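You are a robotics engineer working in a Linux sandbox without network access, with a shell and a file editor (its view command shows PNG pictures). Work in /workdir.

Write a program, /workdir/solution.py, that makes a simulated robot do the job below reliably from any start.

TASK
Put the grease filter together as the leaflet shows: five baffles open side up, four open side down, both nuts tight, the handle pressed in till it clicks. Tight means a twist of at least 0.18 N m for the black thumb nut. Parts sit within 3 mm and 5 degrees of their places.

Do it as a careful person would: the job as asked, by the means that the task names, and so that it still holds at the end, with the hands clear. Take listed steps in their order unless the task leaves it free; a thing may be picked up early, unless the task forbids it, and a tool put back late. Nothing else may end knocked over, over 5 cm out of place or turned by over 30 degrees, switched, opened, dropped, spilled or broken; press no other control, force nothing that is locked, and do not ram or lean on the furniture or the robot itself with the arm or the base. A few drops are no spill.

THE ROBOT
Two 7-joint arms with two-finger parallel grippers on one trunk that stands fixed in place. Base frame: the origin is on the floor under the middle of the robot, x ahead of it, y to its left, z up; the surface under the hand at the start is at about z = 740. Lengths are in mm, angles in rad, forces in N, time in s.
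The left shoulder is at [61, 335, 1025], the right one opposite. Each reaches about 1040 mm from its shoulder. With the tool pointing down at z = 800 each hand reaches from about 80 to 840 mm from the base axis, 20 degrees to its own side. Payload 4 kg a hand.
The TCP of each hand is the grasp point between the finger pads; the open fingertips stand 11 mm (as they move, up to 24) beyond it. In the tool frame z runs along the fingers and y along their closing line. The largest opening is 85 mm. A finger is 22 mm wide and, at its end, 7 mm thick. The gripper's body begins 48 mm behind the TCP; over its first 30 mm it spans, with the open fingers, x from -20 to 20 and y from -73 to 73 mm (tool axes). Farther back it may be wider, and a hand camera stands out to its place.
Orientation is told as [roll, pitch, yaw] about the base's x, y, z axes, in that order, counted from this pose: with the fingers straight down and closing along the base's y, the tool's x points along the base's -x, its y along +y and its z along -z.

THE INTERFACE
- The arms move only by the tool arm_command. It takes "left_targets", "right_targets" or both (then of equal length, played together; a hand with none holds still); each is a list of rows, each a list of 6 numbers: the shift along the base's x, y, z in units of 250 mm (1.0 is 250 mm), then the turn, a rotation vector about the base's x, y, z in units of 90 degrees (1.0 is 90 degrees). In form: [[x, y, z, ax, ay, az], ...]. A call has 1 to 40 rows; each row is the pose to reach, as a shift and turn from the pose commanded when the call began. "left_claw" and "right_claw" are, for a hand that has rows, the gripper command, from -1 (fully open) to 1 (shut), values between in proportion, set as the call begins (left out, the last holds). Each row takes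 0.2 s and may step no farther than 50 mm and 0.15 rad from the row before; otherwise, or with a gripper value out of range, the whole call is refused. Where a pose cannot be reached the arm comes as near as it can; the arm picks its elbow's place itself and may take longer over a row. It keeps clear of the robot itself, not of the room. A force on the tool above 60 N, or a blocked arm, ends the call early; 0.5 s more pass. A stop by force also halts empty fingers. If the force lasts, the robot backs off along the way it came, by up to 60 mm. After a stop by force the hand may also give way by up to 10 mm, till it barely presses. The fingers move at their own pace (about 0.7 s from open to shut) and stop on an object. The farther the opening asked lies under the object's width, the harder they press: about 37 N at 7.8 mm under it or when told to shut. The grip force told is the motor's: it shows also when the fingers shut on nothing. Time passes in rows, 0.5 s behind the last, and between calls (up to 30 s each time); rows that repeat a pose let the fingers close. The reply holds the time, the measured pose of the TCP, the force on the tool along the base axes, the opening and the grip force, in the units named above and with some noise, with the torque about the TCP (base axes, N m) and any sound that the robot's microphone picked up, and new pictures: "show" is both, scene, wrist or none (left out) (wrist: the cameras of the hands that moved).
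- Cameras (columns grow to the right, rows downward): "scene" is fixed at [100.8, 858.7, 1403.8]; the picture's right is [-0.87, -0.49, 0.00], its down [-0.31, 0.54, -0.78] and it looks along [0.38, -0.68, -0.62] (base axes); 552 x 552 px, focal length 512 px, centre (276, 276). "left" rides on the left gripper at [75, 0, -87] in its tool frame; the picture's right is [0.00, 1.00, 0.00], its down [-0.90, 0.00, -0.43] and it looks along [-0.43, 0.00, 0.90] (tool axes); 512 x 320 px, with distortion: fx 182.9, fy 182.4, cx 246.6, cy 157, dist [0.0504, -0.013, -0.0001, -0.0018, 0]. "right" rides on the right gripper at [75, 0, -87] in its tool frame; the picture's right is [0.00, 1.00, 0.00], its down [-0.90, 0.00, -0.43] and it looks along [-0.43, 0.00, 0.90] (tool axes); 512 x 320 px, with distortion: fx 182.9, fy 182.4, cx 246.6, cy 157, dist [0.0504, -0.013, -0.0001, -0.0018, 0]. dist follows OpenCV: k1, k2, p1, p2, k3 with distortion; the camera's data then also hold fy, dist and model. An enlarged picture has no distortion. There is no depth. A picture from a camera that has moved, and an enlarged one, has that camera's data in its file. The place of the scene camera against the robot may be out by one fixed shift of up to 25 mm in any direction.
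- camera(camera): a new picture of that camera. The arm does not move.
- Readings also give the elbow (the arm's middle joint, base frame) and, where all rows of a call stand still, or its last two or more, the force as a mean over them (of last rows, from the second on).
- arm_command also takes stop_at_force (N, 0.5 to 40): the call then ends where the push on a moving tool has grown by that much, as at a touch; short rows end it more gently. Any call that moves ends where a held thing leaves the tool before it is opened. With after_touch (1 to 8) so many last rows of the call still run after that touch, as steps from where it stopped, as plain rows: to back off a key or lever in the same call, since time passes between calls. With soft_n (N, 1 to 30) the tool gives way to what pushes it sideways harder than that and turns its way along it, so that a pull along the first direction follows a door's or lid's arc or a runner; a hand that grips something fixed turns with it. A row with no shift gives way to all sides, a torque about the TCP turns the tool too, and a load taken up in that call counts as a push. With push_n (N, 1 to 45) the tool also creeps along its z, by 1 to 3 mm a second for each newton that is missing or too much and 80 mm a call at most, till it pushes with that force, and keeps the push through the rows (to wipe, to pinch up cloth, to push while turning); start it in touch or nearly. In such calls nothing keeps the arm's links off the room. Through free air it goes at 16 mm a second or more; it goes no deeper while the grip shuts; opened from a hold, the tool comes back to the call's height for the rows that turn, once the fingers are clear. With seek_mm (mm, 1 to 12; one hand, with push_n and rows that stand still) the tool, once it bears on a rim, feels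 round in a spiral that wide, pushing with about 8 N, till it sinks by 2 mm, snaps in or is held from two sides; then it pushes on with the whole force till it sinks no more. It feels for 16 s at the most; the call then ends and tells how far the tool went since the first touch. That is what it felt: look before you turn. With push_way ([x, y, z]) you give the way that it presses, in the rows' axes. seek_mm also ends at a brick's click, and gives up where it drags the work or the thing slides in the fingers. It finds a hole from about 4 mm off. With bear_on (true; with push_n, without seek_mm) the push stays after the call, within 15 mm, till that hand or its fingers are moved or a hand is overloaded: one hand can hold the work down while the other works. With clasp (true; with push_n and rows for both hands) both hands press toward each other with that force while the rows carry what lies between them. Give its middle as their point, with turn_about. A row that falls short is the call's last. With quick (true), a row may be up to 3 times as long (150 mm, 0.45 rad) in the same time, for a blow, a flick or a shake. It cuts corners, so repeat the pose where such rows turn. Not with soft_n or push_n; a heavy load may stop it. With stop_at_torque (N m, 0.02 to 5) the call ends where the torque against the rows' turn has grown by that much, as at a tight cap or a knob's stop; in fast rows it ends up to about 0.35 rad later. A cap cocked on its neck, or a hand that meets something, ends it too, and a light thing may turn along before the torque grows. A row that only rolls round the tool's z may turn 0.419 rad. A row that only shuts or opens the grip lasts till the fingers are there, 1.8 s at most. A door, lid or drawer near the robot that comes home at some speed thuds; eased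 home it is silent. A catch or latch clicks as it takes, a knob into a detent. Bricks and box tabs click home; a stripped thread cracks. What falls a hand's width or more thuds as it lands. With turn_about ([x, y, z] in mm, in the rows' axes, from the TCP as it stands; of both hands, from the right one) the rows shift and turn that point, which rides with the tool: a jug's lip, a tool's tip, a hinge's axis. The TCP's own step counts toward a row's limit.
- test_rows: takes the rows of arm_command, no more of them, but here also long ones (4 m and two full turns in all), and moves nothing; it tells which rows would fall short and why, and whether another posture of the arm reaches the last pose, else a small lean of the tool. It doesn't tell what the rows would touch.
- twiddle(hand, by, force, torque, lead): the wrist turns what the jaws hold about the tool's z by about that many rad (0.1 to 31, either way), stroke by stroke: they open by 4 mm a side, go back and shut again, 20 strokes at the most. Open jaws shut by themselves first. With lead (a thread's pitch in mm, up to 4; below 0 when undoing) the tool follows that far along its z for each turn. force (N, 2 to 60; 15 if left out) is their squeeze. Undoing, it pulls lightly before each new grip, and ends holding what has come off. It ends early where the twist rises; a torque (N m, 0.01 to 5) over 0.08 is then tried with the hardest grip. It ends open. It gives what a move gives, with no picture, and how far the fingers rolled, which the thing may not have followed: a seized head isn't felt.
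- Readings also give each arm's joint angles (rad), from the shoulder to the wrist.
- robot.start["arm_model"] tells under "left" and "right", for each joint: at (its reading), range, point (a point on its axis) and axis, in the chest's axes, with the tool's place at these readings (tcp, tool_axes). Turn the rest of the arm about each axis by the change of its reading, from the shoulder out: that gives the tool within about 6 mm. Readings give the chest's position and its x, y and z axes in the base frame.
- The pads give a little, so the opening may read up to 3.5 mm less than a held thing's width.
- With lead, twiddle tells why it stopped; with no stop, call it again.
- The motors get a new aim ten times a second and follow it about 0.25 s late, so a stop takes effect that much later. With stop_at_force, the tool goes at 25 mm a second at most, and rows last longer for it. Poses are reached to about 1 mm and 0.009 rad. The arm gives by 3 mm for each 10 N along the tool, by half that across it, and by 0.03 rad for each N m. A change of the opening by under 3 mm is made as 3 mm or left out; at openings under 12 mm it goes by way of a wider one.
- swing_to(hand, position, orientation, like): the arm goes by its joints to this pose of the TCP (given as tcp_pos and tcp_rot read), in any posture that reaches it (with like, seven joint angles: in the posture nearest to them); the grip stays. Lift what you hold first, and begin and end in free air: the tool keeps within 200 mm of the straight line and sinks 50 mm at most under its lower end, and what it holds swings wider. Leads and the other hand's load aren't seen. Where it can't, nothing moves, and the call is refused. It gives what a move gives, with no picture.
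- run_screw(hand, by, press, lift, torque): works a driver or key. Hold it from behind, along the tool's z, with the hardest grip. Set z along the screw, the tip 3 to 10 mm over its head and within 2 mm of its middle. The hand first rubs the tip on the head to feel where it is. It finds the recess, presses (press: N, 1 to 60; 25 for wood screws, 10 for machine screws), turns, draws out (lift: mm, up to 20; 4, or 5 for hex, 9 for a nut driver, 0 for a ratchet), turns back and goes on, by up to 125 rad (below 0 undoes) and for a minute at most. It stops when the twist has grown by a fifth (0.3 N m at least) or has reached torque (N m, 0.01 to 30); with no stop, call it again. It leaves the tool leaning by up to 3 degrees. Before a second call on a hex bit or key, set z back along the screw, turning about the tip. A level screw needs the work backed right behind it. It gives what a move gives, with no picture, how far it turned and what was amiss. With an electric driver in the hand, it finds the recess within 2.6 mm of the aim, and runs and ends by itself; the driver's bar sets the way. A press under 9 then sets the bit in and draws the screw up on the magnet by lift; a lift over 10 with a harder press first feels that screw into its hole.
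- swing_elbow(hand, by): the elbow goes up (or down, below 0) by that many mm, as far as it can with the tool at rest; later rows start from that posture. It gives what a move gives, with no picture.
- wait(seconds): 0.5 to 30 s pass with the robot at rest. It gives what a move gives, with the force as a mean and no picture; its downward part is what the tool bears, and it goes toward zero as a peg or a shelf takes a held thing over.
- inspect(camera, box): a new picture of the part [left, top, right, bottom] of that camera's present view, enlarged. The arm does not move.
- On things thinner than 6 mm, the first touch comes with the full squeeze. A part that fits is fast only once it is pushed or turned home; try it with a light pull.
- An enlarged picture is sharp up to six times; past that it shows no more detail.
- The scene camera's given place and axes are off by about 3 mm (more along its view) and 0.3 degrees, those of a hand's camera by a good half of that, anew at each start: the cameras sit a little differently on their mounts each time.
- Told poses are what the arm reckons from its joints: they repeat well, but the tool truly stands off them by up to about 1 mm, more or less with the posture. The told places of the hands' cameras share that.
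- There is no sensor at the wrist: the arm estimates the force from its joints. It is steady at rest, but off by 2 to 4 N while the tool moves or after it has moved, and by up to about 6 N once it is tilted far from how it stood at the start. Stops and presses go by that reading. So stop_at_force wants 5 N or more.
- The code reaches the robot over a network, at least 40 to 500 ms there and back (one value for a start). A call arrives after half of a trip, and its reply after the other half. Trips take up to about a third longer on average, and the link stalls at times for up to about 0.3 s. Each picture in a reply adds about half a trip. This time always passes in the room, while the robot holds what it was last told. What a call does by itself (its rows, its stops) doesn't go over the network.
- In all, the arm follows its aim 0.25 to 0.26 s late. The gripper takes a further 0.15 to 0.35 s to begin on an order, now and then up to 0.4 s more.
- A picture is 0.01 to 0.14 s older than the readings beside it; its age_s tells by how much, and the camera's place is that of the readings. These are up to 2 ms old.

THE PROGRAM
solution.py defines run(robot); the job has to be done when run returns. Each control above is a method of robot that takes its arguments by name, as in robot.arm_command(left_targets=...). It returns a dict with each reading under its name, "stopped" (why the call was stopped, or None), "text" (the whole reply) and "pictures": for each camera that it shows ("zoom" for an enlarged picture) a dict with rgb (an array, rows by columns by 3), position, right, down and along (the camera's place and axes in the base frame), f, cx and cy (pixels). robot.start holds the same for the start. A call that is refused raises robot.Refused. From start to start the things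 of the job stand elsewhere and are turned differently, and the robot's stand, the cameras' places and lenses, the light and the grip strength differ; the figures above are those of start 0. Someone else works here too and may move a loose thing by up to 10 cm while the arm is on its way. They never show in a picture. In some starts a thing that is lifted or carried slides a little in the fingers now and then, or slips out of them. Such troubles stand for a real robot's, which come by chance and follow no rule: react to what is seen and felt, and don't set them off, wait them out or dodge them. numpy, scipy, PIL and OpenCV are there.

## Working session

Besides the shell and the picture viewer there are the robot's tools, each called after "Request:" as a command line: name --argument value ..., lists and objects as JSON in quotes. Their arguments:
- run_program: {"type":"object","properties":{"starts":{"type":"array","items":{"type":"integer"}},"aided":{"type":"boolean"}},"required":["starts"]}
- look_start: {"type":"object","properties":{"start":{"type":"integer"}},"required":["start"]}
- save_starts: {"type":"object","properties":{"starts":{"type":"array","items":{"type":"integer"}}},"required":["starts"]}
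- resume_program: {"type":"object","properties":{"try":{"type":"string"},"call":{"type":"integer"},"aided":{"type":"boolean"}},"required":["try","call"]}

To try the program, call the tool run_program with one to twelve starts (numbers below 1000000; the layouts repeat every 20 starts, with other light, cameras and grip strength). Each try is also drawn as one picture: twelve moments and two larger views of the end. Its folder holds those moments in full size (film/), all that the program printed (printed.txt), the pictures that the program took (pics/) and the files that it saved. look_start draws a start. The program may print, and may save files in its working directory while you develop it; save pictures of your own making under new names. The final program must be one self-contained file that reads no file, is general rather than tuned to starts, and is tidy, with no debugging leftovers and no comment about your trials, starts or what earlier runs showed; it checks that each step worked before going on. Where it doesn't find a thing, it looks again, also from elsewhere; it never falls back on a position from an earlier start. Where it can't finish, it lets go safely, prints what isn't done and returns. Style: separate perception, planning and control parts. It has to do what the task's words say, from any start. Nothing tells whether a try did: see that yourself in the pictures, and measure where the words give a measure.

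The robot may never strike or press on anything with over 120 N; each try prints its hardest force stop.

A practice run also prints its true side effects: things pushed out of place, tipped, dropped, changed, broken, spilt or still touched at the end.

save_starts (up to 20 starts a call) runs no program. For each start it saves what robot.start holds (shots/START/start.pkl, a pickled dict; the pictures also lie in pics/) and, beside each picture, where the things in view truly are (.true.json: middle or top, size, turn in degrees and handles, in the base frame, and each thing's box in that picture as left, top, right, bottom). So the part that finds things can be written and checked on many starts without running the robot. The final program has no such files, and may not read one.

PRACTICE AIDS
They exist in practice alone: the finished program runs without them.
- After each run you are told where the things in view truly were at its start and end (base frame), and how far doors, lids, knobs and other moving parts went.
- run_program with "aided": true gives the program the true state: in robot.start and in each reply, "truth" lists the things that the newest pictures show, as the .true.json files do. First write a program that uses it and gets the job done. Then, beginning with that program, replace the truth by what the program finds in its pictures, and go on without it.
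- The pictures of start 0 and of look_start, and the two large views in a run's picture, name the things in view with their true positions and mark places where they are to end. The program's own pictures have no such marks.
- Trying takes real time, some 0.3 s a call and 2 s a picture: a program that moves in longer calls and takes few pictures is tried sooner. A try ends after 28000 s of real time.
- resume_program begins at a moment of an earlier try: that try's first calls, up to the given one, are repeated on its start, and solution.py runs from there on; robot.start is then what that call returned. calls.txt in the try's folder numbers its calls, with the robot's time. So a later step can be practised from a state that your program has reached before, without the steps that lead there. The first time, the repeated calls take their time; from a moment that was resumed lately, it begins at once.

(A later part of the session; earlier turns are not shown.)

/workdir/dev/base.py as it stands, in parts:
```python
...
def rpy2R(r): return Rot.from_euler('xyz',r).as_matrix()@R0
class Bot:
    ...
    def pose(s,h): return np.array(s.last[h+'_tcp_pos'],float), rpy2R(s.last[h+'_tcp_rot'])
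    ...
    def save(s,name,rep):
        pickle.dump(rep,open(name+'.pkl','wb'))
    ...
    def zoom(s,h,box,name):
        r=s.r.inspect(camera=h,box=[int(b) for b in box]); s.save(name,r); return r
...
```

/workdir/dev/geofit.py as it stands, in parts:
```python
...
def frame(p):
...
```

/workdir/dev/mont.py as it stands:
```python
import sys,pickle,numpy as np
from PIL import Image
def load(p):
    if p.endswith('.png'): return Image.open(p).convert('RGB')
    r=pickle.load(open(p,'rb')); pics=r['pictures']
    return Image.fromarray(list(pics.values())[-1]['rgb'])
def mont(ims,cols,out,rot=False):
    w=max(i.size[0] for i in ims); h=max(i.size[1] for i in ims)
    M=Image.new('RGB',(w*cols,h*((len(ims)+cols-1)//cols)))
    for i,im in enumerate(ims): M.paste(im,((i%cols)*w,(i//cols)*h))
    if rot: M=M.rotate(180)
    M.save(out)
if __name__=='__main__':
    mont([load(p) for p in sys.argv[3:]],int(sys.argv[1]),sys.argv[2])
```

```bash
cd /workdir; d=$(ls -d runs/*|tail -1); cat $d/printed.txt; python3 dev/mont.py 3 v/a.png $d/{open46,open14,pinch,hover,in,out,across,hover2,out2}.pkl
```

```text
arr [450.2, 560.3, 799.8] [0.0, -0.002, 0.004] F [1.2, -0.8, -0.3] w 85.1 0.0 t 2.8 None
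corr[0, 0, 0] [450.3, 560.1, 800.1] [0.002, -0.002, -0.007] F [1.6, -0.8, -0.1] w 85.1 0.2 t 3.6 None
corr[0.3, 0, 0] [449.4, 559.6, 800.1] [0.0, 0.0, 0.004] F [0.4, -0.5, -0.1] w 85.1 0.1 t 4.4 None
corr[0.3, 0.3, 0] [450.1, 560.1, 800.0] [0.0, 0.0, 0.004] F [0.1, 0.2, 0.5] w 85.1 0.0 t 5.2 None
corr[0.3, 0.3, 0.3] [451.1, 560.5, 799.9] [0.0, 0.0, -0.007] F [0.5, 0.2, 0.1] w 85.1 0.1 t 6.1 None
corr[0, 0, 0] [450.1, 560.0, 801.0] [0.0, 0.0, 0.003] F [-0.5, -1.0, -0.1] w 85.1 0.0 t 6.9 None
85 [450.1, 559.8, 800.0] [0.0, 0.0, 0.002] F [0.8, 0.2, 0.2] w 85.1 0.1 t 8.5 None
 touch [449.6, 560.4, 751.1] [0.002, 0.0, 0.003] F [0.9, -1.3, 0.8] w 85.1 0.0 t 12.7 stopped in row 12 (left hand): the force on the tool changed by as much as was asked; the commanded pose now lies on the row's line, as far along as the tool got
clock: 12.7
left_tcp_pos: [449.6, 560.4, 751.1]
left_tcp_rot: [0.002, 0.0, 0.003]
left_wrist_force: [0.9, -1.3, 0.8]
left_ft_torque: [0.29, 0.0, 0.22]
left_grip_width: 85.1
left_grasp_force: 0.0
left_joint angles: [-1.047, 0.963, -0.833, 1.817, 0.967, 0.831, 2.85]
left_elbow: [225.0, 630.9, 1269.1]
right_tcp_pos: [511.9, -184.2, 1005.1]
right_tcp_rot: [0.002, 0.0, -0.002]
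right_wrist_force: [-0.5, -0.7, -0.1]
right_ft_torque: [0.14, 0.05, 0.05]
right_grip_width: 85.1
right_grasp_force: 0.0
right_joint angles: [-0.185, 0.559, -0.829, 1.424, 0.412, 1.339, 2.48]
right_elbow: [274.0, -378.1, 1384.0]
left joints allow a turn about the tool's z of: [0.349, -6.283]
chest position: [-0.1, -0.0, 1024.8]
chest axes: [[1.0, 0.0, 0.0], [0.0, 1.0, 0.0], [0.0, 0.0, 1.0]]
stopped in row 12 (left hand): the force on the tool changed by as much as was asked; the commanded pose now lies on the row's line, as far along as the tool got
46 [450.4, 559.6, 800.2] [0.002, 0.0, 0.003] F [0.8, 0.5, -0.6] w 46.4 0.0 t 14.5 None
 touch [450.4, 560.6, 761.9] [0.002, 0.0, -0.005] F [1.9, 0.4, 0.8] w 46.4 0.1 t 17.7 stopped in row 7 (left hand): the force on the tool changed by as much as was asked; the commanded pose now lies on the row's line, as far along as the tool got
36 [449.5, 559.8, 799.8] [-0.006, -0.007, 0.004] F [0.5, -1.0, -1.1] w 36.3 0.1 t 19.3 None
 touch [450.5, 559.5, 763.4] [0.002, 0.007, -0.003] F [0.7, -0.5, 0.4] w 36.3 0.1 t 22.1 stopped in row 5 (left hand): the force on the tool changed by as much as was asked; the commanded pose now lies on the row's line, as far along as the tool got
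28 [449.2, 560.3, 799.7] [0.0, -0.005, 0.005] F [0.6, 0.0, 0.2] w 28.4 0.1 t 23.7 None
 touch [450.7, 560.4, 764.0] [0.0, 0.0, -0.004] F [-0.5, -1.6, 0.3] w 28.4 0.0 t 26.7 stopped in row 6 (left hand): the force on the tool changed by as much as was asked; the commanded pose now lies on the row's line, as far along as the tool got
22 [449.7, 559.4, 799.7] [-0.002, 0.0, 0.005] F [0.3, -0.6, -1.1] w 22.4 0.0 t 28.3 None
 touch [449.9, 560.3, 764.3] [-0.002, 0.002, -0.003] F [0.6, -0.5, 1.0] w 22.4 0.1 t 31.4 stopped in row 6 (left hand): the force on the tool changed by as much as was asked; the commanded pose now lies on the row's line, as far along as the tool got
14 [450.2, 559.8, 799.8] [0.004, -0.005, 0.005] F [1.1, -1.6, -1.0] w 14.3 0.1 t 33.0 None
 touch [450.1, 560.2, 764.5] [-0.002, 0.002, -0.004] F [0.7, -0.3, 0.4] w 14.3 0.0 t 35.9 stopped in row 6 (left hand): the force on the tool changed by as much as was asked; the commanded pose now lies on the row's line, as far along as the tool got
8 [449.9, 559.9, 799.4] [-0.002, 0.0, 0.005] F [1.0, -0.4, 0.6] w 8.4 0.1 t 37.5 None
 touch [450.7, 560.0, 764.7] [0.007, 0.003, -0.004] F [0.9, 0.7, 1.1] w 8.4 0.1 t 40.5 stopped in row 6 (left hand): the force on the tool changed by as much as was asked; the commanded pose now lies on the row's line, as far along as the tool got
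0 [449.0, 559.5, 799.7] [-0.007, -0.004, 0.005] F [1.9, -0.5, -0.1] w 0.0 29.5 t 42.1 None
 touch [450.6, 560.5, 764.3] [0.0, 0.002, -0.004] F [0.2, -1.3, 1.1] w 0.0 29.9 t 45.0 stopped in row 6 (left hand): the force on the tool changed by as much as was asked; the commanded pose now lies on the row's line, as far along as the tool got
down [564.4, 287.1, 767.4] [-0.003, -0.002, 0.073] F [0.7, 0.3, 0.3] w 14.1 0.1 t 51.3 None
pinch [564.4, 287.2, 767.5] [-0.003, -0.002, 0.073] F [0.9, 0.2, 0.3] w 2.4 31.4 t 53.5 None
lift [565.2, 288.0, 829.9] [-0.002, 0.005, 0.065] F [1.3, -1.3, -0.6] w 2.4 31.0 t 54.8 None
clock: 54.8
left_tcp_pos: [565.2, 288.0, 829.9]
left_tcp_rot: [-0.002, 0.005, 0.065]
left_wrist_force: [1.3, -1.3, -0.6]
left_ft_torque: [0.16, 0.25, 0.0]
left_grip_width: 2.4
left_grasp_force: 31.0
left_joint angles: [-0.421, 0.913, -0.913, 1.564, 0.789, 1.073, 2.377]
left_elbow: [358.0, 472.1, 1286.1]
right_tcp_pos: [511.8, -184.3, 1005.0]
right_tcp_rot: [0.002, 0.0, -0.002]
right_wrist_force: [-1.0, 0.8, 0.3]
right_ft_torque: [0.01, -0.13, 0.13]
right_grip_width: 85.1
right_grasp_force: 0.0
right_joint angles: [-0.187, 0.559, -0.829, 1.424, 0.412, 1.337, 2.48]
right_elbow: [274.0, -378.1, 1384.0]
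left joints allow a turn about the tool's z of: [0.873, -6.283]
chest position: [-0.1, -0.0, 1024.8]
chest axes: [[1.0, 0.0, 0.0], [0.0, 1.0, 0.0], [0.0, 0.0, 1.0]]
hover [553.9, -3.8, 812.0] [-0.004, 0.003, 0.108] F [-0.3, 0.4, -2.4] w 2.4 31.1 t 58.2 None
in [555.6, -4.0, 770.7] [0.005, -0.002, 0.107] F [-0.2, 0.7, 2.1] w 2.4 31.8 t 60.8 None
open [555.6, -4.1, 770.7] [0.007, -0.002, 0.107] F [1.1, -0.3, -0.6] w 9.9 0.0 t 63.3 None
down [580.3, 453.4, 766.3] [0.003, -0.002, 0.021] F [1.5, -0.6, -0.7] w 46.0 0.0 t 70.5 None
grip [580.1, 453.7, 766.7] [0.003, -0.002, 0.021] F [-0.4, 0.7, 1.2] w 36.1 36.7 t 73.0 None
lift [579.8, 453.8, 830.0] [-0.002, 0.003, 0.021] F [0.5, -0.5, -1.8] w 36.1 36.1 t 74.2 None
hover [546.3, 77.8, 812.1] [0.005, 0.003, 0.108] F [0.6, 0.0, -0.8] w 36.1 36.2 t 78.0 None
in [546.2, 77.4, 769.4] [0.0, -0.002, 0.108] F [1.7, 0.2, 4.2] w 36.1 36.2 t 80.7 None
open [546.2, 77.3, 769.5] [-0.002, -0.002, 0.108] F [1.6, -0.4, -0.7] w 44.0 0.0 t 83.7 None
```

View /workdir/v/a.png

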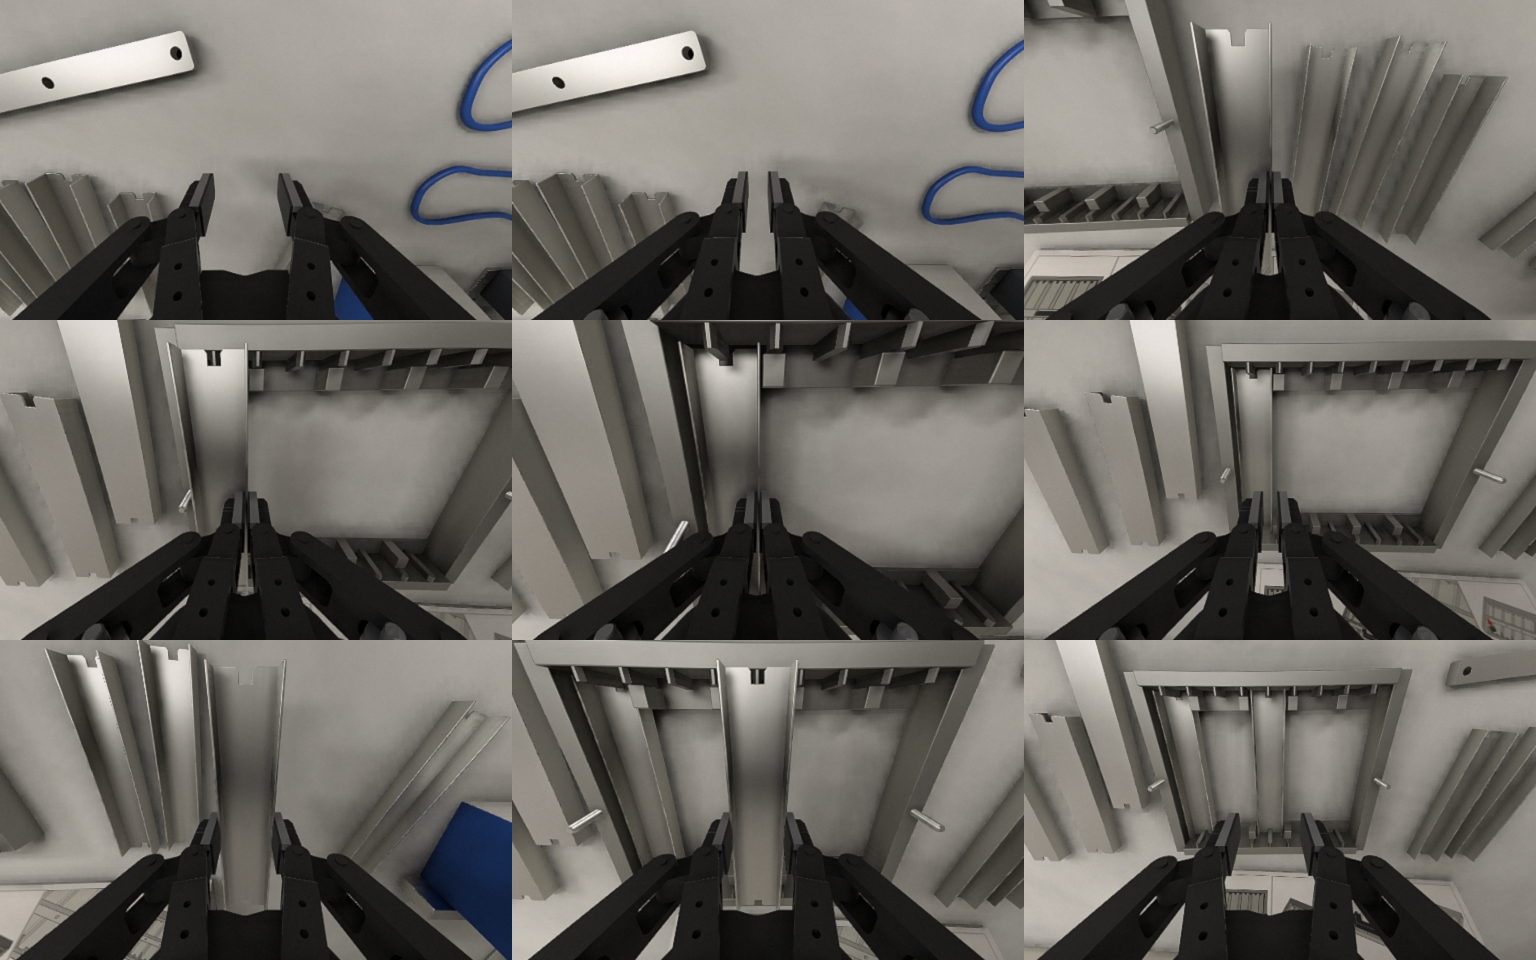

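```bash
cd /workdir; cat > dev/base2.py <<'EOF'
class Bot2(Bot):
    """tracks commanded pose"""
    def __init__(s,robot):
        super().__init__(robot); s.cmd={h:s.pose(h) for h in ('left','right')}
    def go(s,h,pos=None,rpy=None,R=None,w=None,step=45,hold=0,**kw):
        p,Rc=s.cmd[h]
        pos=p if pos is None else np.array(pos,float)
        if rpy is not None: R=rpy2R(rpy)
        if R is None: R=Rc
        d=pos-p; rv=Rot.from_matrix(R@Rc.T).as_rotvec()
        n=int(max(1,np.ceil(np.linalg.norm(d)/step),np.ceil(np.linalg.norm(rv)/0.14)))
        rows=[list(d*k/n/250)+list(rv*k/n/(np.pi/2)) for k in range(1,n+1)]
        rows+= [rows[-1]]*hold
        a={h+'_targets':[[float(x) for x in r] for r in rows]}
        if w is not None: a[h+'_claw']=1-2*w/85
        s.last=s.r.arm_command(**a,**kw)
        s.cmd[h]=(pos,R) if not s.last['stopped'] and 'push_n' not in kw else s.pose(h)
        return s.last
    def st(s,h,n):
        r=s.last; print(n,r[h+'_tcp_pos'],r[h+'_tcp_rot'],'F',r[h+'_wrist_force'],'w',r[h+'_grip_width'],r[h+'_grasp_force'],(r['stopped'] or '')[:90])
    def extra(s):
        print('   >>',[l for l in s.last['text'].split('\n') if not l.startswith(('left_','right_','clock','chest'))])
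F=np.array([545.9,77.6,740.]); A=np.radians(6.1); N=np.array([-np.sin(A),np.cos(A),0]); Z=np.array([0,0,1.])
EOF
cat dev/base.py dev/base2.py > solution.py; cat >> solution.py <<'EOF'
def run(robot):
    b=Bot2(robot)
    def baffle(h,x,y,a,slot,off,zs):
        a=np.radians(a); n=np.array([-np.sin(a),np.cos(a),0]); P=np.array([x,y,740.])+n*off
        w=14 if off else 46
        b.go(h,P+Z*110,rpy=[0,0,a],w=w); b.go(h,P+Z*50); b.go(h,P+Z*(28 if off else 27),stop_at_force=8)
        b.go(h,w=0,hold=2); b.go(h,P+Z*110); b.st(h,'lift')
        Q=F+N*(slot+off)
        b.go(h,Q+Z*110,rpy=[0,0,A]); b.go(h,Q+Z*72); b.go(h,Q+Z*((28 if off else 27)+zs-1),stop_at_force=8); b.st(h,'in')
        b.go(h,w=10 if off else 43,hold=2); b.go(h,Q+Z*130)
    b.go('right',[450,-330,1000])
    baffle('left',566,270,4,-100,17.4,3)
    baffle('left',565,330,0,100,-17.4,3)
    baffle('left',558,389,-3,-50,0,3)
    baffle('left',580,454,1,50,0,3)
    baffle('left',592,614,-18,0,0,3)
    b.go('left',[450,450,950])
    baffle('right',514,-109,1,75,0,11.7)
    baffle('right',595,-163,0,25,0,11.7)
    baffle('right',617,-245,1,-25,0,11.7)
    baffle('right',534,-361,0,-75,0,11.7)
    b.go('right',F+Z*170,w=85,show='wrist'); b.save('full',b.last)
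    b.go('right',[450,-330,950])
    h='left'; P=np.array([392,389,740.])
    b.go(h,P+Z*110,rpy=[0,0,np.radians(102)],w=36); b.go(h,P+Z*50); b.go(h,P+Z*27,stop_at_force=8); b.go(h,w=0,hold=2); b.go(h,P+Z*110,hold=3); b.st(h,'lift')
    b.go(h,F+Z*110,rpy=[0,0,A+np.pi/2]); b.go(h,F+Z*88,show='wrist'); b.save('barhover',b.last); b.st(h,'hover')
    b.go(h,F+Z*56,stop_at_force=8,show='wrist'); b.save('barin',b.last); b.st(h,'in')
    b.go(h,w=36,hold=2); b.go(h,F+Z*150,show='wrist'); b.save('barout',b.last)
    P=np.array([357,142,740.])
    b.go(h,P+Z*110,rpy=[0,0,0],w=42); b.go(h,P+Z*50); b.go(h,P+Z*27,stop_at_force=8); b.go(h,w=0,hold=2); b.go(h,P+Z*110,hold=3); b.st(h,'lift')
    b.zoom(h,[187,120,307,195],'nuthand')
    Q=F+N*127
    b.go(h,Q+Z*110,rpy=[0,0,0]); b.go(h,Q+Z*90); b.zoom(h,[187,120,307,195],'nuthover')
    b.go(h,Q+Z*66,stop_at_force=6); b.st(h,'nut touch'); b.extra(); b.zoom(h,[187,120,307,195],'nuttouch')
    for k in range(4):
        b.last=robot.twiddle(hand=h,by=31,lead=1.0,torque=0.25); b.st(h,'tw'); b.extra(); b.zoom(h,[187,120,307,195],f'nut{k}')
        if b.last['stopped']: break
EOF
```

```text
(no output)
```

Request:
run_program --starts '[8]' --aided true

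```text
start 8: the program ran to its end; ended at 199 s after 117 calls; force stops 1, the hardest at 68 N; side effects: grip block was pushed out of place; filter frame is still touched; picture: runs/006_start8/film.png
truly, at the start (base frame, mm): filter frame middle [546.0, 78.0, 768.0], turned -84.0 degrees; steel baffle middle [566.0, 270.0, 749.0], turned -86.0 degrees; steel baffle middle [565.0, 330.0, 749.0], turned -90.0 degrees; steel baffle middle [558.0, 389.0, 749.0], turned -93.0 degrees; steel baffle middle [580.0, 454.0, 749.0], turned -89.0 degrees; steel baffle middle [592.0, 614.0, 749.0], turned 72.0 degrees; steel baffle middle [514.0, -109.0, 749.0], turned -89.0 degrees; steel baffle middle [595.0, -163.0, 749.0], turned -90.0 degrees; steel baffle middle [617.0, -245.0, 749.0], turned -89.0 degrees; steel baffle middle [534.0, -361.0, 749.0], turned -90.0 degrees; clamp bar middle [392.0, 389.0, 746.0], turned -78.0 degrees; black thumb nut middle [357.0, 142.0, 747.0], turned -143.0 degrees; black thumb nut middle [351.0, -151.0, 747.0], turned -164.0 degrees; black filter handle middle [362.0, 2.0, 747.0], turned -145.0 degrees; handle block middle [400.0, -250.0, 747.0], turned -90.0 degrees; leaflet middle [814.0, 203.0, 873.0], turned -88.0 degrees
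truly, at the end (base frame, mm): 
 w 2.4 31.0 
lift [557.9, 388.9, 849.6] [0.002, 0.0, -0.058] F [0.6, 0.5, -1.7] w 36.1 37.2 
in [551.7, 27.1, 771.6] [-0.002, -0.016, 0.105] F [-0.2, 0.2, 4.0] w 36.1 37.0 
lift [579.7, 453.8, 850.4] [-0.002, 0.0, 0.021] F [-0.4, -0.6, -1.9] w 36.1 36.8 
in [541.0, 127.1, 769.8] [0.0, -0.002, 0.108] F [0.2, 1.9, 2.4] w 36.1 36.7 
lift [586.3, 574.5, 787.2] [0.003, -0.002, -0.264] F [0.4, 0.2, 0.3] w 0.0 29.1 
in [541.4, 38.7, 789.0] [-0.022, -0.012, 0.101] F [-0.8, 0.6, 2.9] w 0.0 0.1 stopped in row 1 (left hand): the force on the tool changed by as much as was asked; the c
lift [514.0, -108.9, 849.8] [0.003, 0.002, 0.019] F [0.7, 1.2, -1.2] w 2.4 31.3 
in [537.4, 151.7, 777.3] [0.003, 0.0, 0.103] F [0.0, 0.8, -0.2] w 2.4 31.3 
lift [593.8, -162.8, 849.3] [-0.003, 0.0, 0.0] F [0.1, 1.2, -0.6] w 2.4 31.1 
in [543.5, 102.4, 777.9] [-0.002, 0.002, 0.106] F [-0.6, 0.8, 0.9] w 2.4 30.6 
lift [616.3, -243.6, 849.0] [-0.012, -0.004, 0.021] F [-0.4, -0.5, -5.3] w 36.3 36.6 
in [549.2, 54.1, 793.0] [0.005, -0.002, 0.11] F [-0.4, 0.3, 0.1] w 36.7 37.3 stopped in row 1 (right hand): the force on the tool changed by as much as was asked; the 
lift [534.2, -361.8, 848.0] [0.0, -0.002, 0.0] F [-0.5, -0.3, -0.4] w 0.0 25.7 stopped in row 2 (right hand): the held thing left the tool; the commanded pose is now the
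in [553.8, 2.8, 777.0] [-0.002, 0.004, 0.105] F [0.6, 0.7, 1.4] w 0.0 25.5 
lift [392.2, 389.0, 849.3] [0.007, 0.0, 1.78] F [0.3, -0.3, -1.0] w 0.0 30.1 
hover [545.5, 77.9, 827.5] [0.003, 0.002, 1.679] F [0.2, -0.2, -0.6] w 0.0 29.7 
in [545.0, 78.6, 798.3] [0.002, 0.0, 1.679] F [0.7, 0.6, 4.4] w 0.0 30.0 stopped in row 1 (left hand): the force on the tool changed by as much as was asked; the c
lift [355.6, 143.8, 846.2] [-0.002, 0.005, 0.005] F [-0.2, -0.6, -1.8] w 0.0 28.2 
nut touch [531.2, 205.6, 809.8] [0.003, 0.01, 0.001] F [-0.3, -0.4, -0.6] w 0.0 27.9 stopped in row 1 (left hand): the force on the tool changed by as much as was asked; the c
   >> ["left joints allow a turn about the tool's z of: [1.047, -6.283]", 'stops so far: 1, the hardest at 68 N', "stopped in row 1 (left hand): the force on the tool changed by as much as was asked; the commanded pose now lies on the row's line, as far along as the tool got"]
tw [531.3, 205.6, 809.8] [0.003, 0.01, 0.003] F [0.0, -0.6, -0.9] w 0.0 27.9 the jaws are shut, and hold nothing
   >> ['stops so far: 1, the hardest at 68 N', 'fingers rolled: 0.0', 'strokes: 0', 'stopped: the jaws are shut, and hold nothing']
```

```bash
cd /workdir; head -8 runs/006_start8/printed.txt; sed -n 1,42p runs/006_start8/calls.txt | cut -c1-230
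```

```text
lift [564.6, 286.8, 850.7] [0.002, -0.002, 0.068] F [-0.8, -0.4, -1.5] w 2.4 31.1 
in [555.2, -4.6, 771.4] [0.0, -0.001, 0.108] F [0.4, 0.0, 1.1] w 2.4 31.4 
lift [565.1, 312.8, 849.9] [0.0, 0.0, 0.002] F [-0.2, -0.2, -0.7] w 2.4 31.4 
in [537.1, 159.1, 770.9] [0.003, 0.002, 0.103] F [0.9, 0.6, 0.4] w 2.4 31.0 
lift [557.9, 388.9, 849.6] [0.002, 0.0, -0.058] F [0.6, 0.5, -1.7] w 36.1 37.2 
in [551.7, 27.1, 771.6] [-0.002, -0.016, 0.105] F [-0.2, 0.2, 4.0] w 36.1 37.0 
lift [579.7, 453.8, 850.4] [-0.002, 0.0, 0.021] F [-0.4, -0.6, -1.9] w 36.1 36.8 
in [541.0, 127.1, 769.8] [0.0, -0.002, 0.108] F [0.2, 1.9, 2.4] w 36.1 36.7 
1 1.5 s arm_command
2 3.4 s arm_command
3 4.4 s arm_command
4 5.9 s arm_command
5 7.5 s arm_command
6 8.5 s arm_command
7 11.3 s arm_command
8 12.1 s arm_command
9 15.3 s arm_command
10 16.7 s arm_command
11 18.1 s arm_command
12 20.3 s arm_command
13 21.4 s arm_command
14 22.9 s arm_command
15 24.5 s arm_command
16 25.5 s arm_command
17 26.9 s arm_command
18 27.7 s arm_command
19 30.0 s arm_command
20 31.7 s arm_command
21 32.9 s arm_command
22 34.7 s arm_command
23 35.7 s arm_command
24 37.3 s arm_command
25 38.9 s arm_command
26 39.9 s arm_command
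27 42.5 s arm_command
28 43.4 s arm_command
29 45.8 s arm_command
30 48.2 s arm_command
31 49.4 s arm_command
32 52.1 s arm_command
33 53.1 s arm_command
34 54.6 s arm_command
35 56.2 s arm_command
36 57.3 s arm_command
37 59.6 s arm_command
38 60.5 s arm_command
39 62.8 s arm_command
40 64.4 s arm_command
41 65.8 s arm_command
42 69.4 s arm_command
```

View /workdir/runs/006_start8/film.png

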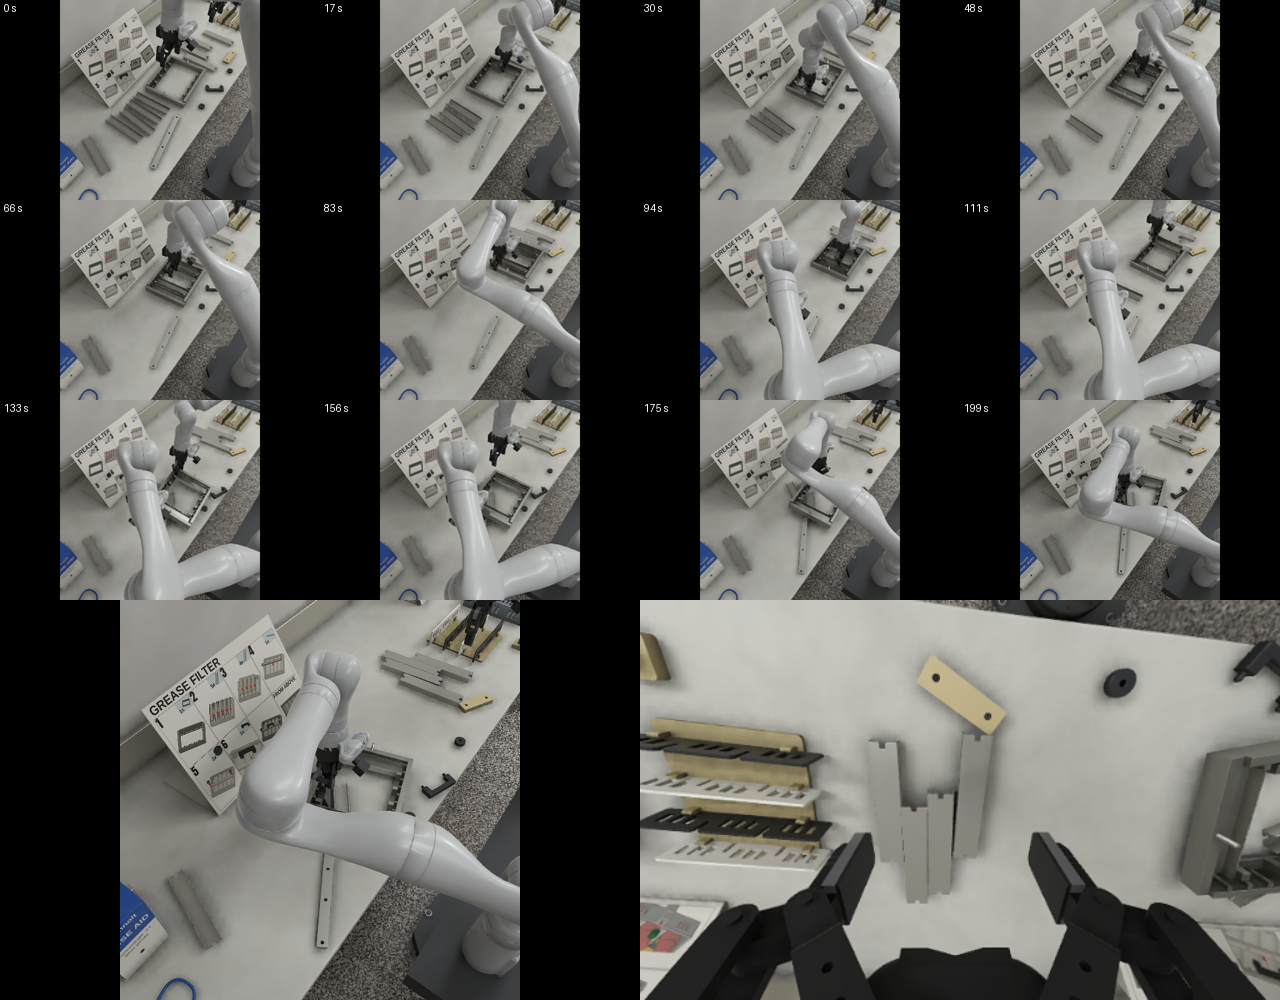

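```bash
cd /workdir; cat dev/base.py dev/base2.py > solution.py; cat >> solution.py <<'EOF'
def run(robot):
    b=Bot2(robot); h='left'; b.st(h,'s')
    p,R=b.cmd[h]
    row=list((np.array([592,614,850])-p)/250)+[0,0,-24/90]
    r=robot.test_rows(left_targets=[row]); print(r)
    b.go(h,[592,614,850],rpy=[0,0,np.radians(-18)],w=46); b.st(h,'a'); b.extra(); print(b.last['left_joint angles'],b.last['left_elbow'],b.last.keys())
    b.go(h,[592,614,800]); b.st(h,'a'); b.extra(); print(b.last['left_joint angles'],b.last['left_elbow'])
    b.last=robot.swing_elbow(hand=h,by=100); b.st(h,'a'); b.extra(); print(b.last['left_joint angles'],b.last['left_elbow'])
    b.last=robot.swing_to(hand=h,position=[592,614,850],orientation=[0,0,-0.8]); b.st(h,'a'); b.extra(); print(b.last['left_joint angles'],b.last['left_elbow'])
EOF
```

```text
(no output)
```

Request:
resume_program --try "runs/006_start8" --call 41 --aided true

```text
start 8: the program ran to its end; ended at 86 s after 5 calls; force stops 0; side effects: none; picture: runs/007_start8/film.png
truly, at the start (base frame, mm): filter frame middle [546.0, 78.0, 768.0], turned -84.0 degrees; steel baffle middle [566.0, 270.0, 749.0], turned -86.0 degrees; steel baffle middle [565.0, 330.0, 749.0], turned -90.0 degrees; steel baffle middle [558.0, 389.0, 749.0], turned -93.0 degrees; steel baffle middle [580.0, 454.0, 749.0], turned -89.0 degrees; steel baffle middle [592.0, 614.0, 749.0], turned 72.0 degrees; steel baffle middle [514.0, -109.0, 749.0], turned -89.0 degrees; steel baffle middle [595.0, -163.0, 749.0], turned -90.0 degrees; steel baffle middle [617.0, -245.0, 749.0], turned -89.0 degrees; steel baffle middle [534.0, -361.0, 749.0], turned -90.0 degrees; clamp bar middle [392.0, 389.0, 746.0],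 turned -78.0 degrees; black thumb nut middle [357.0, 142.0, 747.0], turned -143.0 degrees; black thumb nut middle [351.0, -151.0, 747.0], turned -164.0 degrees; black filter handle middle [362.0, 2.0, 747.0], turned -145.0 degrees; handle block middle [400.0, -250.0, 747.0], turned -90.0 degrees; leaflet middle [814.0, 203.0, 873.0], turned -88.0 degrees
truly, at the end (base frame, mm): filter frame middle [546.0, 78.0, 768.0], turned -84.0 degrees; steel baffle middle [557.0, -23.0, 752.0], turned -84.0 degrees; steel baffle middle [535.0, 177.0, 752.0], turned -84.0 degrees; steel baffle middle [550.0, 27.0, 752.0], turned -84.0 degrees; steel baffle middle [540.0, 128.0, 752.0], turned -84.0 degrees; steel baffle middle [592.0, 614.0, 749.0], turned 72.0 degrees; steel baffle middle [514.0, -109.0, 749.0], turned -89.0 degrees; steel baffle middle [595.0, -163.0, 749.0], turned -90.0 degrees; steel baffle middle [617.0, -245.0, 749.0], turned -89.0 degrees; steel baffle middle [534.0, -361.0, 749.0], turned -90.0 degrees; clamp bar middle [392.0, 389.0, 746.0], turned -78.0 degrees; black thumb nut middle [357.0, 142.0, 747.0], turned -143.0 degrees; black thumb nut middle [351.0, -151.0, 747.0], turned -164.0 degrees; black filter handle middle [362.0, 2.0, 747.0], turned -145.0 degrees; rinse aid box middle [644.0, 735.0, 825.0], turned -90.0 degrees; handle block middle [400.0, -250.0, 747.0], turned -90.0 degrees
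eel baffle', 'centre': [534.0, -361.0, 749.0], 'size': [36.0, 190.0, 18.0], 'yaw': -90.0, 'tilt': 180, 'foot_top_z': [740.0, 758.0]}, {'name': 'clamp bar', 'centre': [392.0, 389.0, 746.0], 'size': [272.0, 22.0, 12.0], 'yaw': -78.0, 'tilt': 0, 'foot_top_z': [740.0, 752.0]}, {'name': 'black thumb nut', 'centre': [357.0, 142.0, 747.0], 'size': [28.0, 28.0, 15.0], 'yaw': -143.0, 'tilt': 0, 'foot_top_z': [740.0, 755.0]}, {'name': 'black thumb nut', 'centre': [351.0, -151.0, 747.0], 'size': [28.0, 28.0, 15.0], 'yaw': -164.0, 'tilt': 0, 'foot_top_z': [740.0, 755.0]}, {'name': 'black filter handle', 'centre': [362.0, 2.0, 747.0], 'size': [88.0, 14.0, 40.0], 'yaw': -145.0, 'tilt': 90, 'foot_top_z': [740.0, 754.0]}, {'name': 'handle block', 'centre': [400.0, -250.0, 747.0], 'size': [104.0, 32.0, 14.0], 'yaw': -90.0, 'tilt': 0, 'foot_top_z': [740.0, 754.0]}, {'name': 'leaflet', 'centre': [814.0, 203.0, 873.0], 'size': [420.0, 193.0, 265.0], 'yaw': -88.0, 'tilt': 0, 'foot_top_z': [740.0, 1005.0]}], 'pictures': {}}
a [587.0, 565.7, 851.1] [-0.002, -0.005, -0.271] F [0.7, -0.8, -0.2] w 46.0 0.1 
   >> ['left hand out of reach, approached as far as the arm can: row 10 (row 10: joint 7 at its end (1 is at the shoulder); short by 4.0 mm and 0.0 rad)', "left joints allow a turn about the tool's z of: [0.0, -6.109]"]
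[-0.906, 1.515, -1.894, 1.255, 1.616, 1.89, 3.06] [308.1, 669.0, 1054.2] dict_keys(['stopped', 'text', 'clock', 'left_tcp_pos', 'left_tcp_rot', 'left_wrist_force', 'left_ft_torque', 'left_grip_width', 'left_grasp_force', 'left_joint angles', 'left_elbow', 'left hand out of reach, approached as far as the arm can', 'right_tcp_pos', 'right_tcp_rot', 'right_wrist_force', 'right_ft_torque', 'right_grip_width', 'right_grasp_force', 'right_joint angles', 'right_elbow', "left joints allow a turn about the tool's z of", 'chest position', 'chest axes', 'truth', 'pictures'])
a [586.0, 566.3, 800.9] [0.003, -0.002, -0.269] F [0.4, 0.0, 1.1] w 46.0 0.1 
   >> ["left joints allow a turn about the tool's z of: [0.0, -6.109]"]
[-0.941, 1.52, -1.728, 1.302, 1.566, 1.735, 3.044] [296.9, 677.0, 1052.9]
a [587.6, 566.1, 802.2] [0.003, 0.002, -0.271] F [1.2, 0.6, 0.5] w 46.0 0.1 
   >> ['left hand out of reach, approached as far as the arm can: row 1']
[-0.946, 1.436, -1.593, 1.295, 1.452, 1.63, 3.06] [294.1, 675.0, 1087.0]
a [592.3, 613.7, 850.2] [0.0, 0.002, -0.798] F [0.6, 0.1, 0.3] w 46.9 0.0 
   >> []
[-0.428, 0.867, 0.131, 1.159, -0.108, 1.124, -1.784] [350.0, 468.0, 1296.1]
```

```bash
cd /workdir; mkdir -p src; cat > src/p0_head.py <<'EOF'
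"""Assemble the grease filter: nine baffles, clamp bar, two thumb nuts and the handle.

The file has five parts: geometry and part models, perception, planning, control, and the job.
Lengths are in mm, angles in rad, forces in N. A pose is a 4 x 4 matrix in the base frame.
"""
from dataclasses import dataclass, field

import cv2
import numpy as np
from scipy.ndimage import gaussian_filter1d, maximum_filter
from scipy.optimize import least_squares
from scipy.spatial.transform import Rotation


class Trouble(Exception):
    """A step did not work out."""


# ======================================================================================
# Geometry
# ======================================================================================

TABLE_Z = 740.0
TOOL_DOWN = np.diag([-1.0, 1.0, -1.0, 1.0])


def shift(x=0.0, y=0.0, z=0.0):
    pose = np.eye(4)
    pose[:3, 3] = x, y, z
    return pose


def turn(x=0.0, y=0.0, z=0.0):
    """The rotation by the rotation vector (x, y, z)."""
    pose = np.eye(4)
    pose[:3, :3] = Rotation.from_rotvec([x, y, z]).as_matrix()
    return pose


def twist(step):
    """The pose for three shifts and a rotation vector."""
    return shift(*step[:3]) @ turn(*step[3:])


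def inverse(pose):
    return np.linalg.inv(pose)


def apply(pose, points):
    return np.asarray(points, float) @ pose[:3, :3].T + pose[:3, 3]


def rotvec(pose):
    return Rotation.from_matrix(pose[:3, :3]).as_rotvec()


def heading(pose):
    return np.arctan2(pose[1, 0], pose[0, 0])


def flat_pose(x, y, yaw, z=TABLE_Z):
    return shift(x, y, z) @ turn(z=yaw)


def tool_pose(x, y, z, yaw, tilt=0.0):
    """A pose of the tool pointing down; a positive tilt raises the camera's side."""
    return shift(x, y, z) @ turn(z=yaw) @ turn(y=tilt) @ TOOL_DOWN


def raised(pose, by):
    return shift(z=by) @ pose


def wrap(angle, period=2 * np.pi):
    return (angle + period / 2) % period - period / 2


def unit(vectors):
    return vectors / np.maximum(np.linalg.norm(vectors, axis=-1, keepdims=True), 1e-9)

EOF
cat > dev/survey0.py <<'EOF'
import pickle
SH={'left':np.array([61,335,1025.]),'right':np.array([61,-335,1025.])}
def run(robot):
    last=robot.start; log=[]
    def pose(h):
        return shift(*last[h+'_tcp_pos'])@np.block([[Rotation.from_euler('xyz',last[h+'_tcp_rot']).as_matrix(),np.zeros((3,1))],[np.zeros((1,3)),1]])@TOOL_DOWN
    def go(h,T):
        nonlocal last
        A=pose(h); d=T[:3,3]-A[:3,3]; rv=rotvec(T@inverse(A))
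        n=int(max(1,np.ceil(np.linalg.norm(d)/48),np.ceil(np.linalg.norm(rv)/0.145)))
        rows=[[float(v) for v in list(d*k/n/250)+list(rv*k/n/(np.pi/2))] for k in range(1,n+1)]
        last=robot.arm_command(**{h+'_targets':rows+rows[-1:]})
        e=np.linalg.norm(pose(h)[:3,3]-T[:3,3])
        if e>3: print('SHORT',h,T[:3,3],e,[k for k in last if 'reach' in k])
    for h,s in (('right',-1),('left',1)):
        go(h,tool_pose(400,s*540,1060,s*np.pi/2))
    for h,s in (('right',-1),('left',1)):
        for x,y in ((400,540),(400,300),(400,60),(600,60),(600,300),(600,540)):
            go(h,tool_pose(x,s*y,1060,s*np.pi/2))
            r=robot.inspect(camera=h,box=[108,0,404,185]); log.append((h,{k:v for k,v in last.items() if k!='truth'},r['pictures']['zoom']))
        go(h,tool_pose(400,s*540,1060,s*np.pi/2))
    pickle.dump(log,open('survey.pkl','wb'))
EOF
cat src/p0_head.py dev/survey0.py > solution.py
```

```text
(no output)
```

Request:
run_program --starts '[0,1,2,5,6,7,11,13,14,16,17,18]'

```text
start 0: the program ran to its end; ended at 36 s after 28 calls; force stops 0; side effects: none; picture: runs/008_start0/film.png
truly, at the start (base frame, mm): 
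truly, at the end (base frame, mm):

start 1: the program ran to its end; ended at 25 s after 28 calls; force stops 0; side effects: none; picture: runs/008_start1/film.png
truly, at the start (base frame, mm): 
truly, at the end (base frame, mm): 
SHORT right [ 400. -300. 1060.] 210.10583047597706 ['right hand out of reach, approached as far as the arm can']
SHORT right [ 400.  -60. 1060.] 440.2134709433595 ['right hand out of reach, approached as far as the arm can']
SHORT right [ 600.  -60. 1060.] 481.410022745684 ['right hand out of reach, approached as far as the arm can']
SHORT right [ 600. -300. 1060.] 280.4130703087857 ['right hand out of reach, approached as far as the arm can']
SHORT right [ 600. -540. 1060.] 204.2758184416354 ['right hand out of reach, approached as far as the arm can']

start 2: the program ran to its end; ended at 32 s after 28 calls; force stops 0; side effects: none; picture: runs/008_start2/film.png
truly, at the start (base frame, mm): 
truly, at the end (base frame, mm):

start 5: the program ran to its end; ended at 34 s after 28 calls; force stops 0; side effects: none; picture: runs/008_start5/film.png
truly, at the start (base frame, mm): 
truly, at the end (base frame, mm):

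start 6: the program ran to its end; ended at 38 s after 28 calls; force stops 0; side effects: none; picture: runs/008_start6/film.png
truly, at the start (base frame, mm): 
truly, at the end (base frame, mm):

start 7: the program ran to its end; ended at 34 s after 28 calls; force stops 0; side effects: none; picture: runs/008_start7/film.png
truly, at the start (base frame, mm): 
truly, at the end (base frame, mm):

start 11: the program ran to its end; ended at 38 s after 28 calls; force stops 0; side effects: none; picture: runs/008_start11/film.png
truly, at the start (base frame, mm): 
truly, at the end (base frame, mm): 
SHORT right [ 400. -300. 1060.] 210.01726119535985 ['right hand out of reach, approached as far as the arm can']
SHORT right [ 400.  -60. 1060.] 440.2214102017302 ['right hand out of reach, approached as far as the arm can']
SHORT right [ 600.  -60. 1060.] 481.4238984512505 ['right hand out of reach, approached as far as the arm can']
SHORT right [ 600. -300. 1060.] 280.78196167132955 ['right hand out of reach, approached as far as the arm can']
SHORT right [ 600. -540. 1060.] 205.95698580043359 ['right hand out of reach, approached as far as the arm can']

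start 13: the program ran to its end; ended at 32 s after 28 calls; force stops 0; side effects: none; picture: runs/008_start13/film.png
truly, at the start (base frame, mm): 
truly, at the end (base frame, mm): 
SHORT left [ 600.   60. 1060.] 98.91708649166732 ['left hand out of reach, approached as far as the arm can']

start 14: the program ran to its end; ended at 42 s after 28 calls; force stops 0; side effects: none; picture: runs/008_start14/film.png
truly, at the start (base frame, mm): 
truly, at the end (base frame, mm):

start 16: the program ran to its end; ended at 32 s after 28 calls; force stops 0; side effects: none; picture: runs/008_start16/film.png
truly, at the start (base frame, mm): 
truly, at the end (base frame, mm):

start 17: the program ran to its end; ended at 39 s after 28 calls; force stops 0; side effects: none; picture: runs/008_start17/film.png
truly, at the start (base frame, mm): 
truly, at the end (base frame, mm):

start 18: the program ran to its end; ended at 39 s after 28 calls; force stops 0; side effects: none; picture: runs/008_start18/film.png
truly, at the start (base frame, mm): 
truly, at the end (base frame, mm):
```

```bash
cd /workdir; ls runs
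```

```text
001_start0
003_start8
004_start8
005_start8
006_start8
007_start8
008_start0
008_start1
008_start11
008_start13
008_start14
008_start16
008_start17
008_start18
008_start2
008_start5
008_start6
008_start7
```

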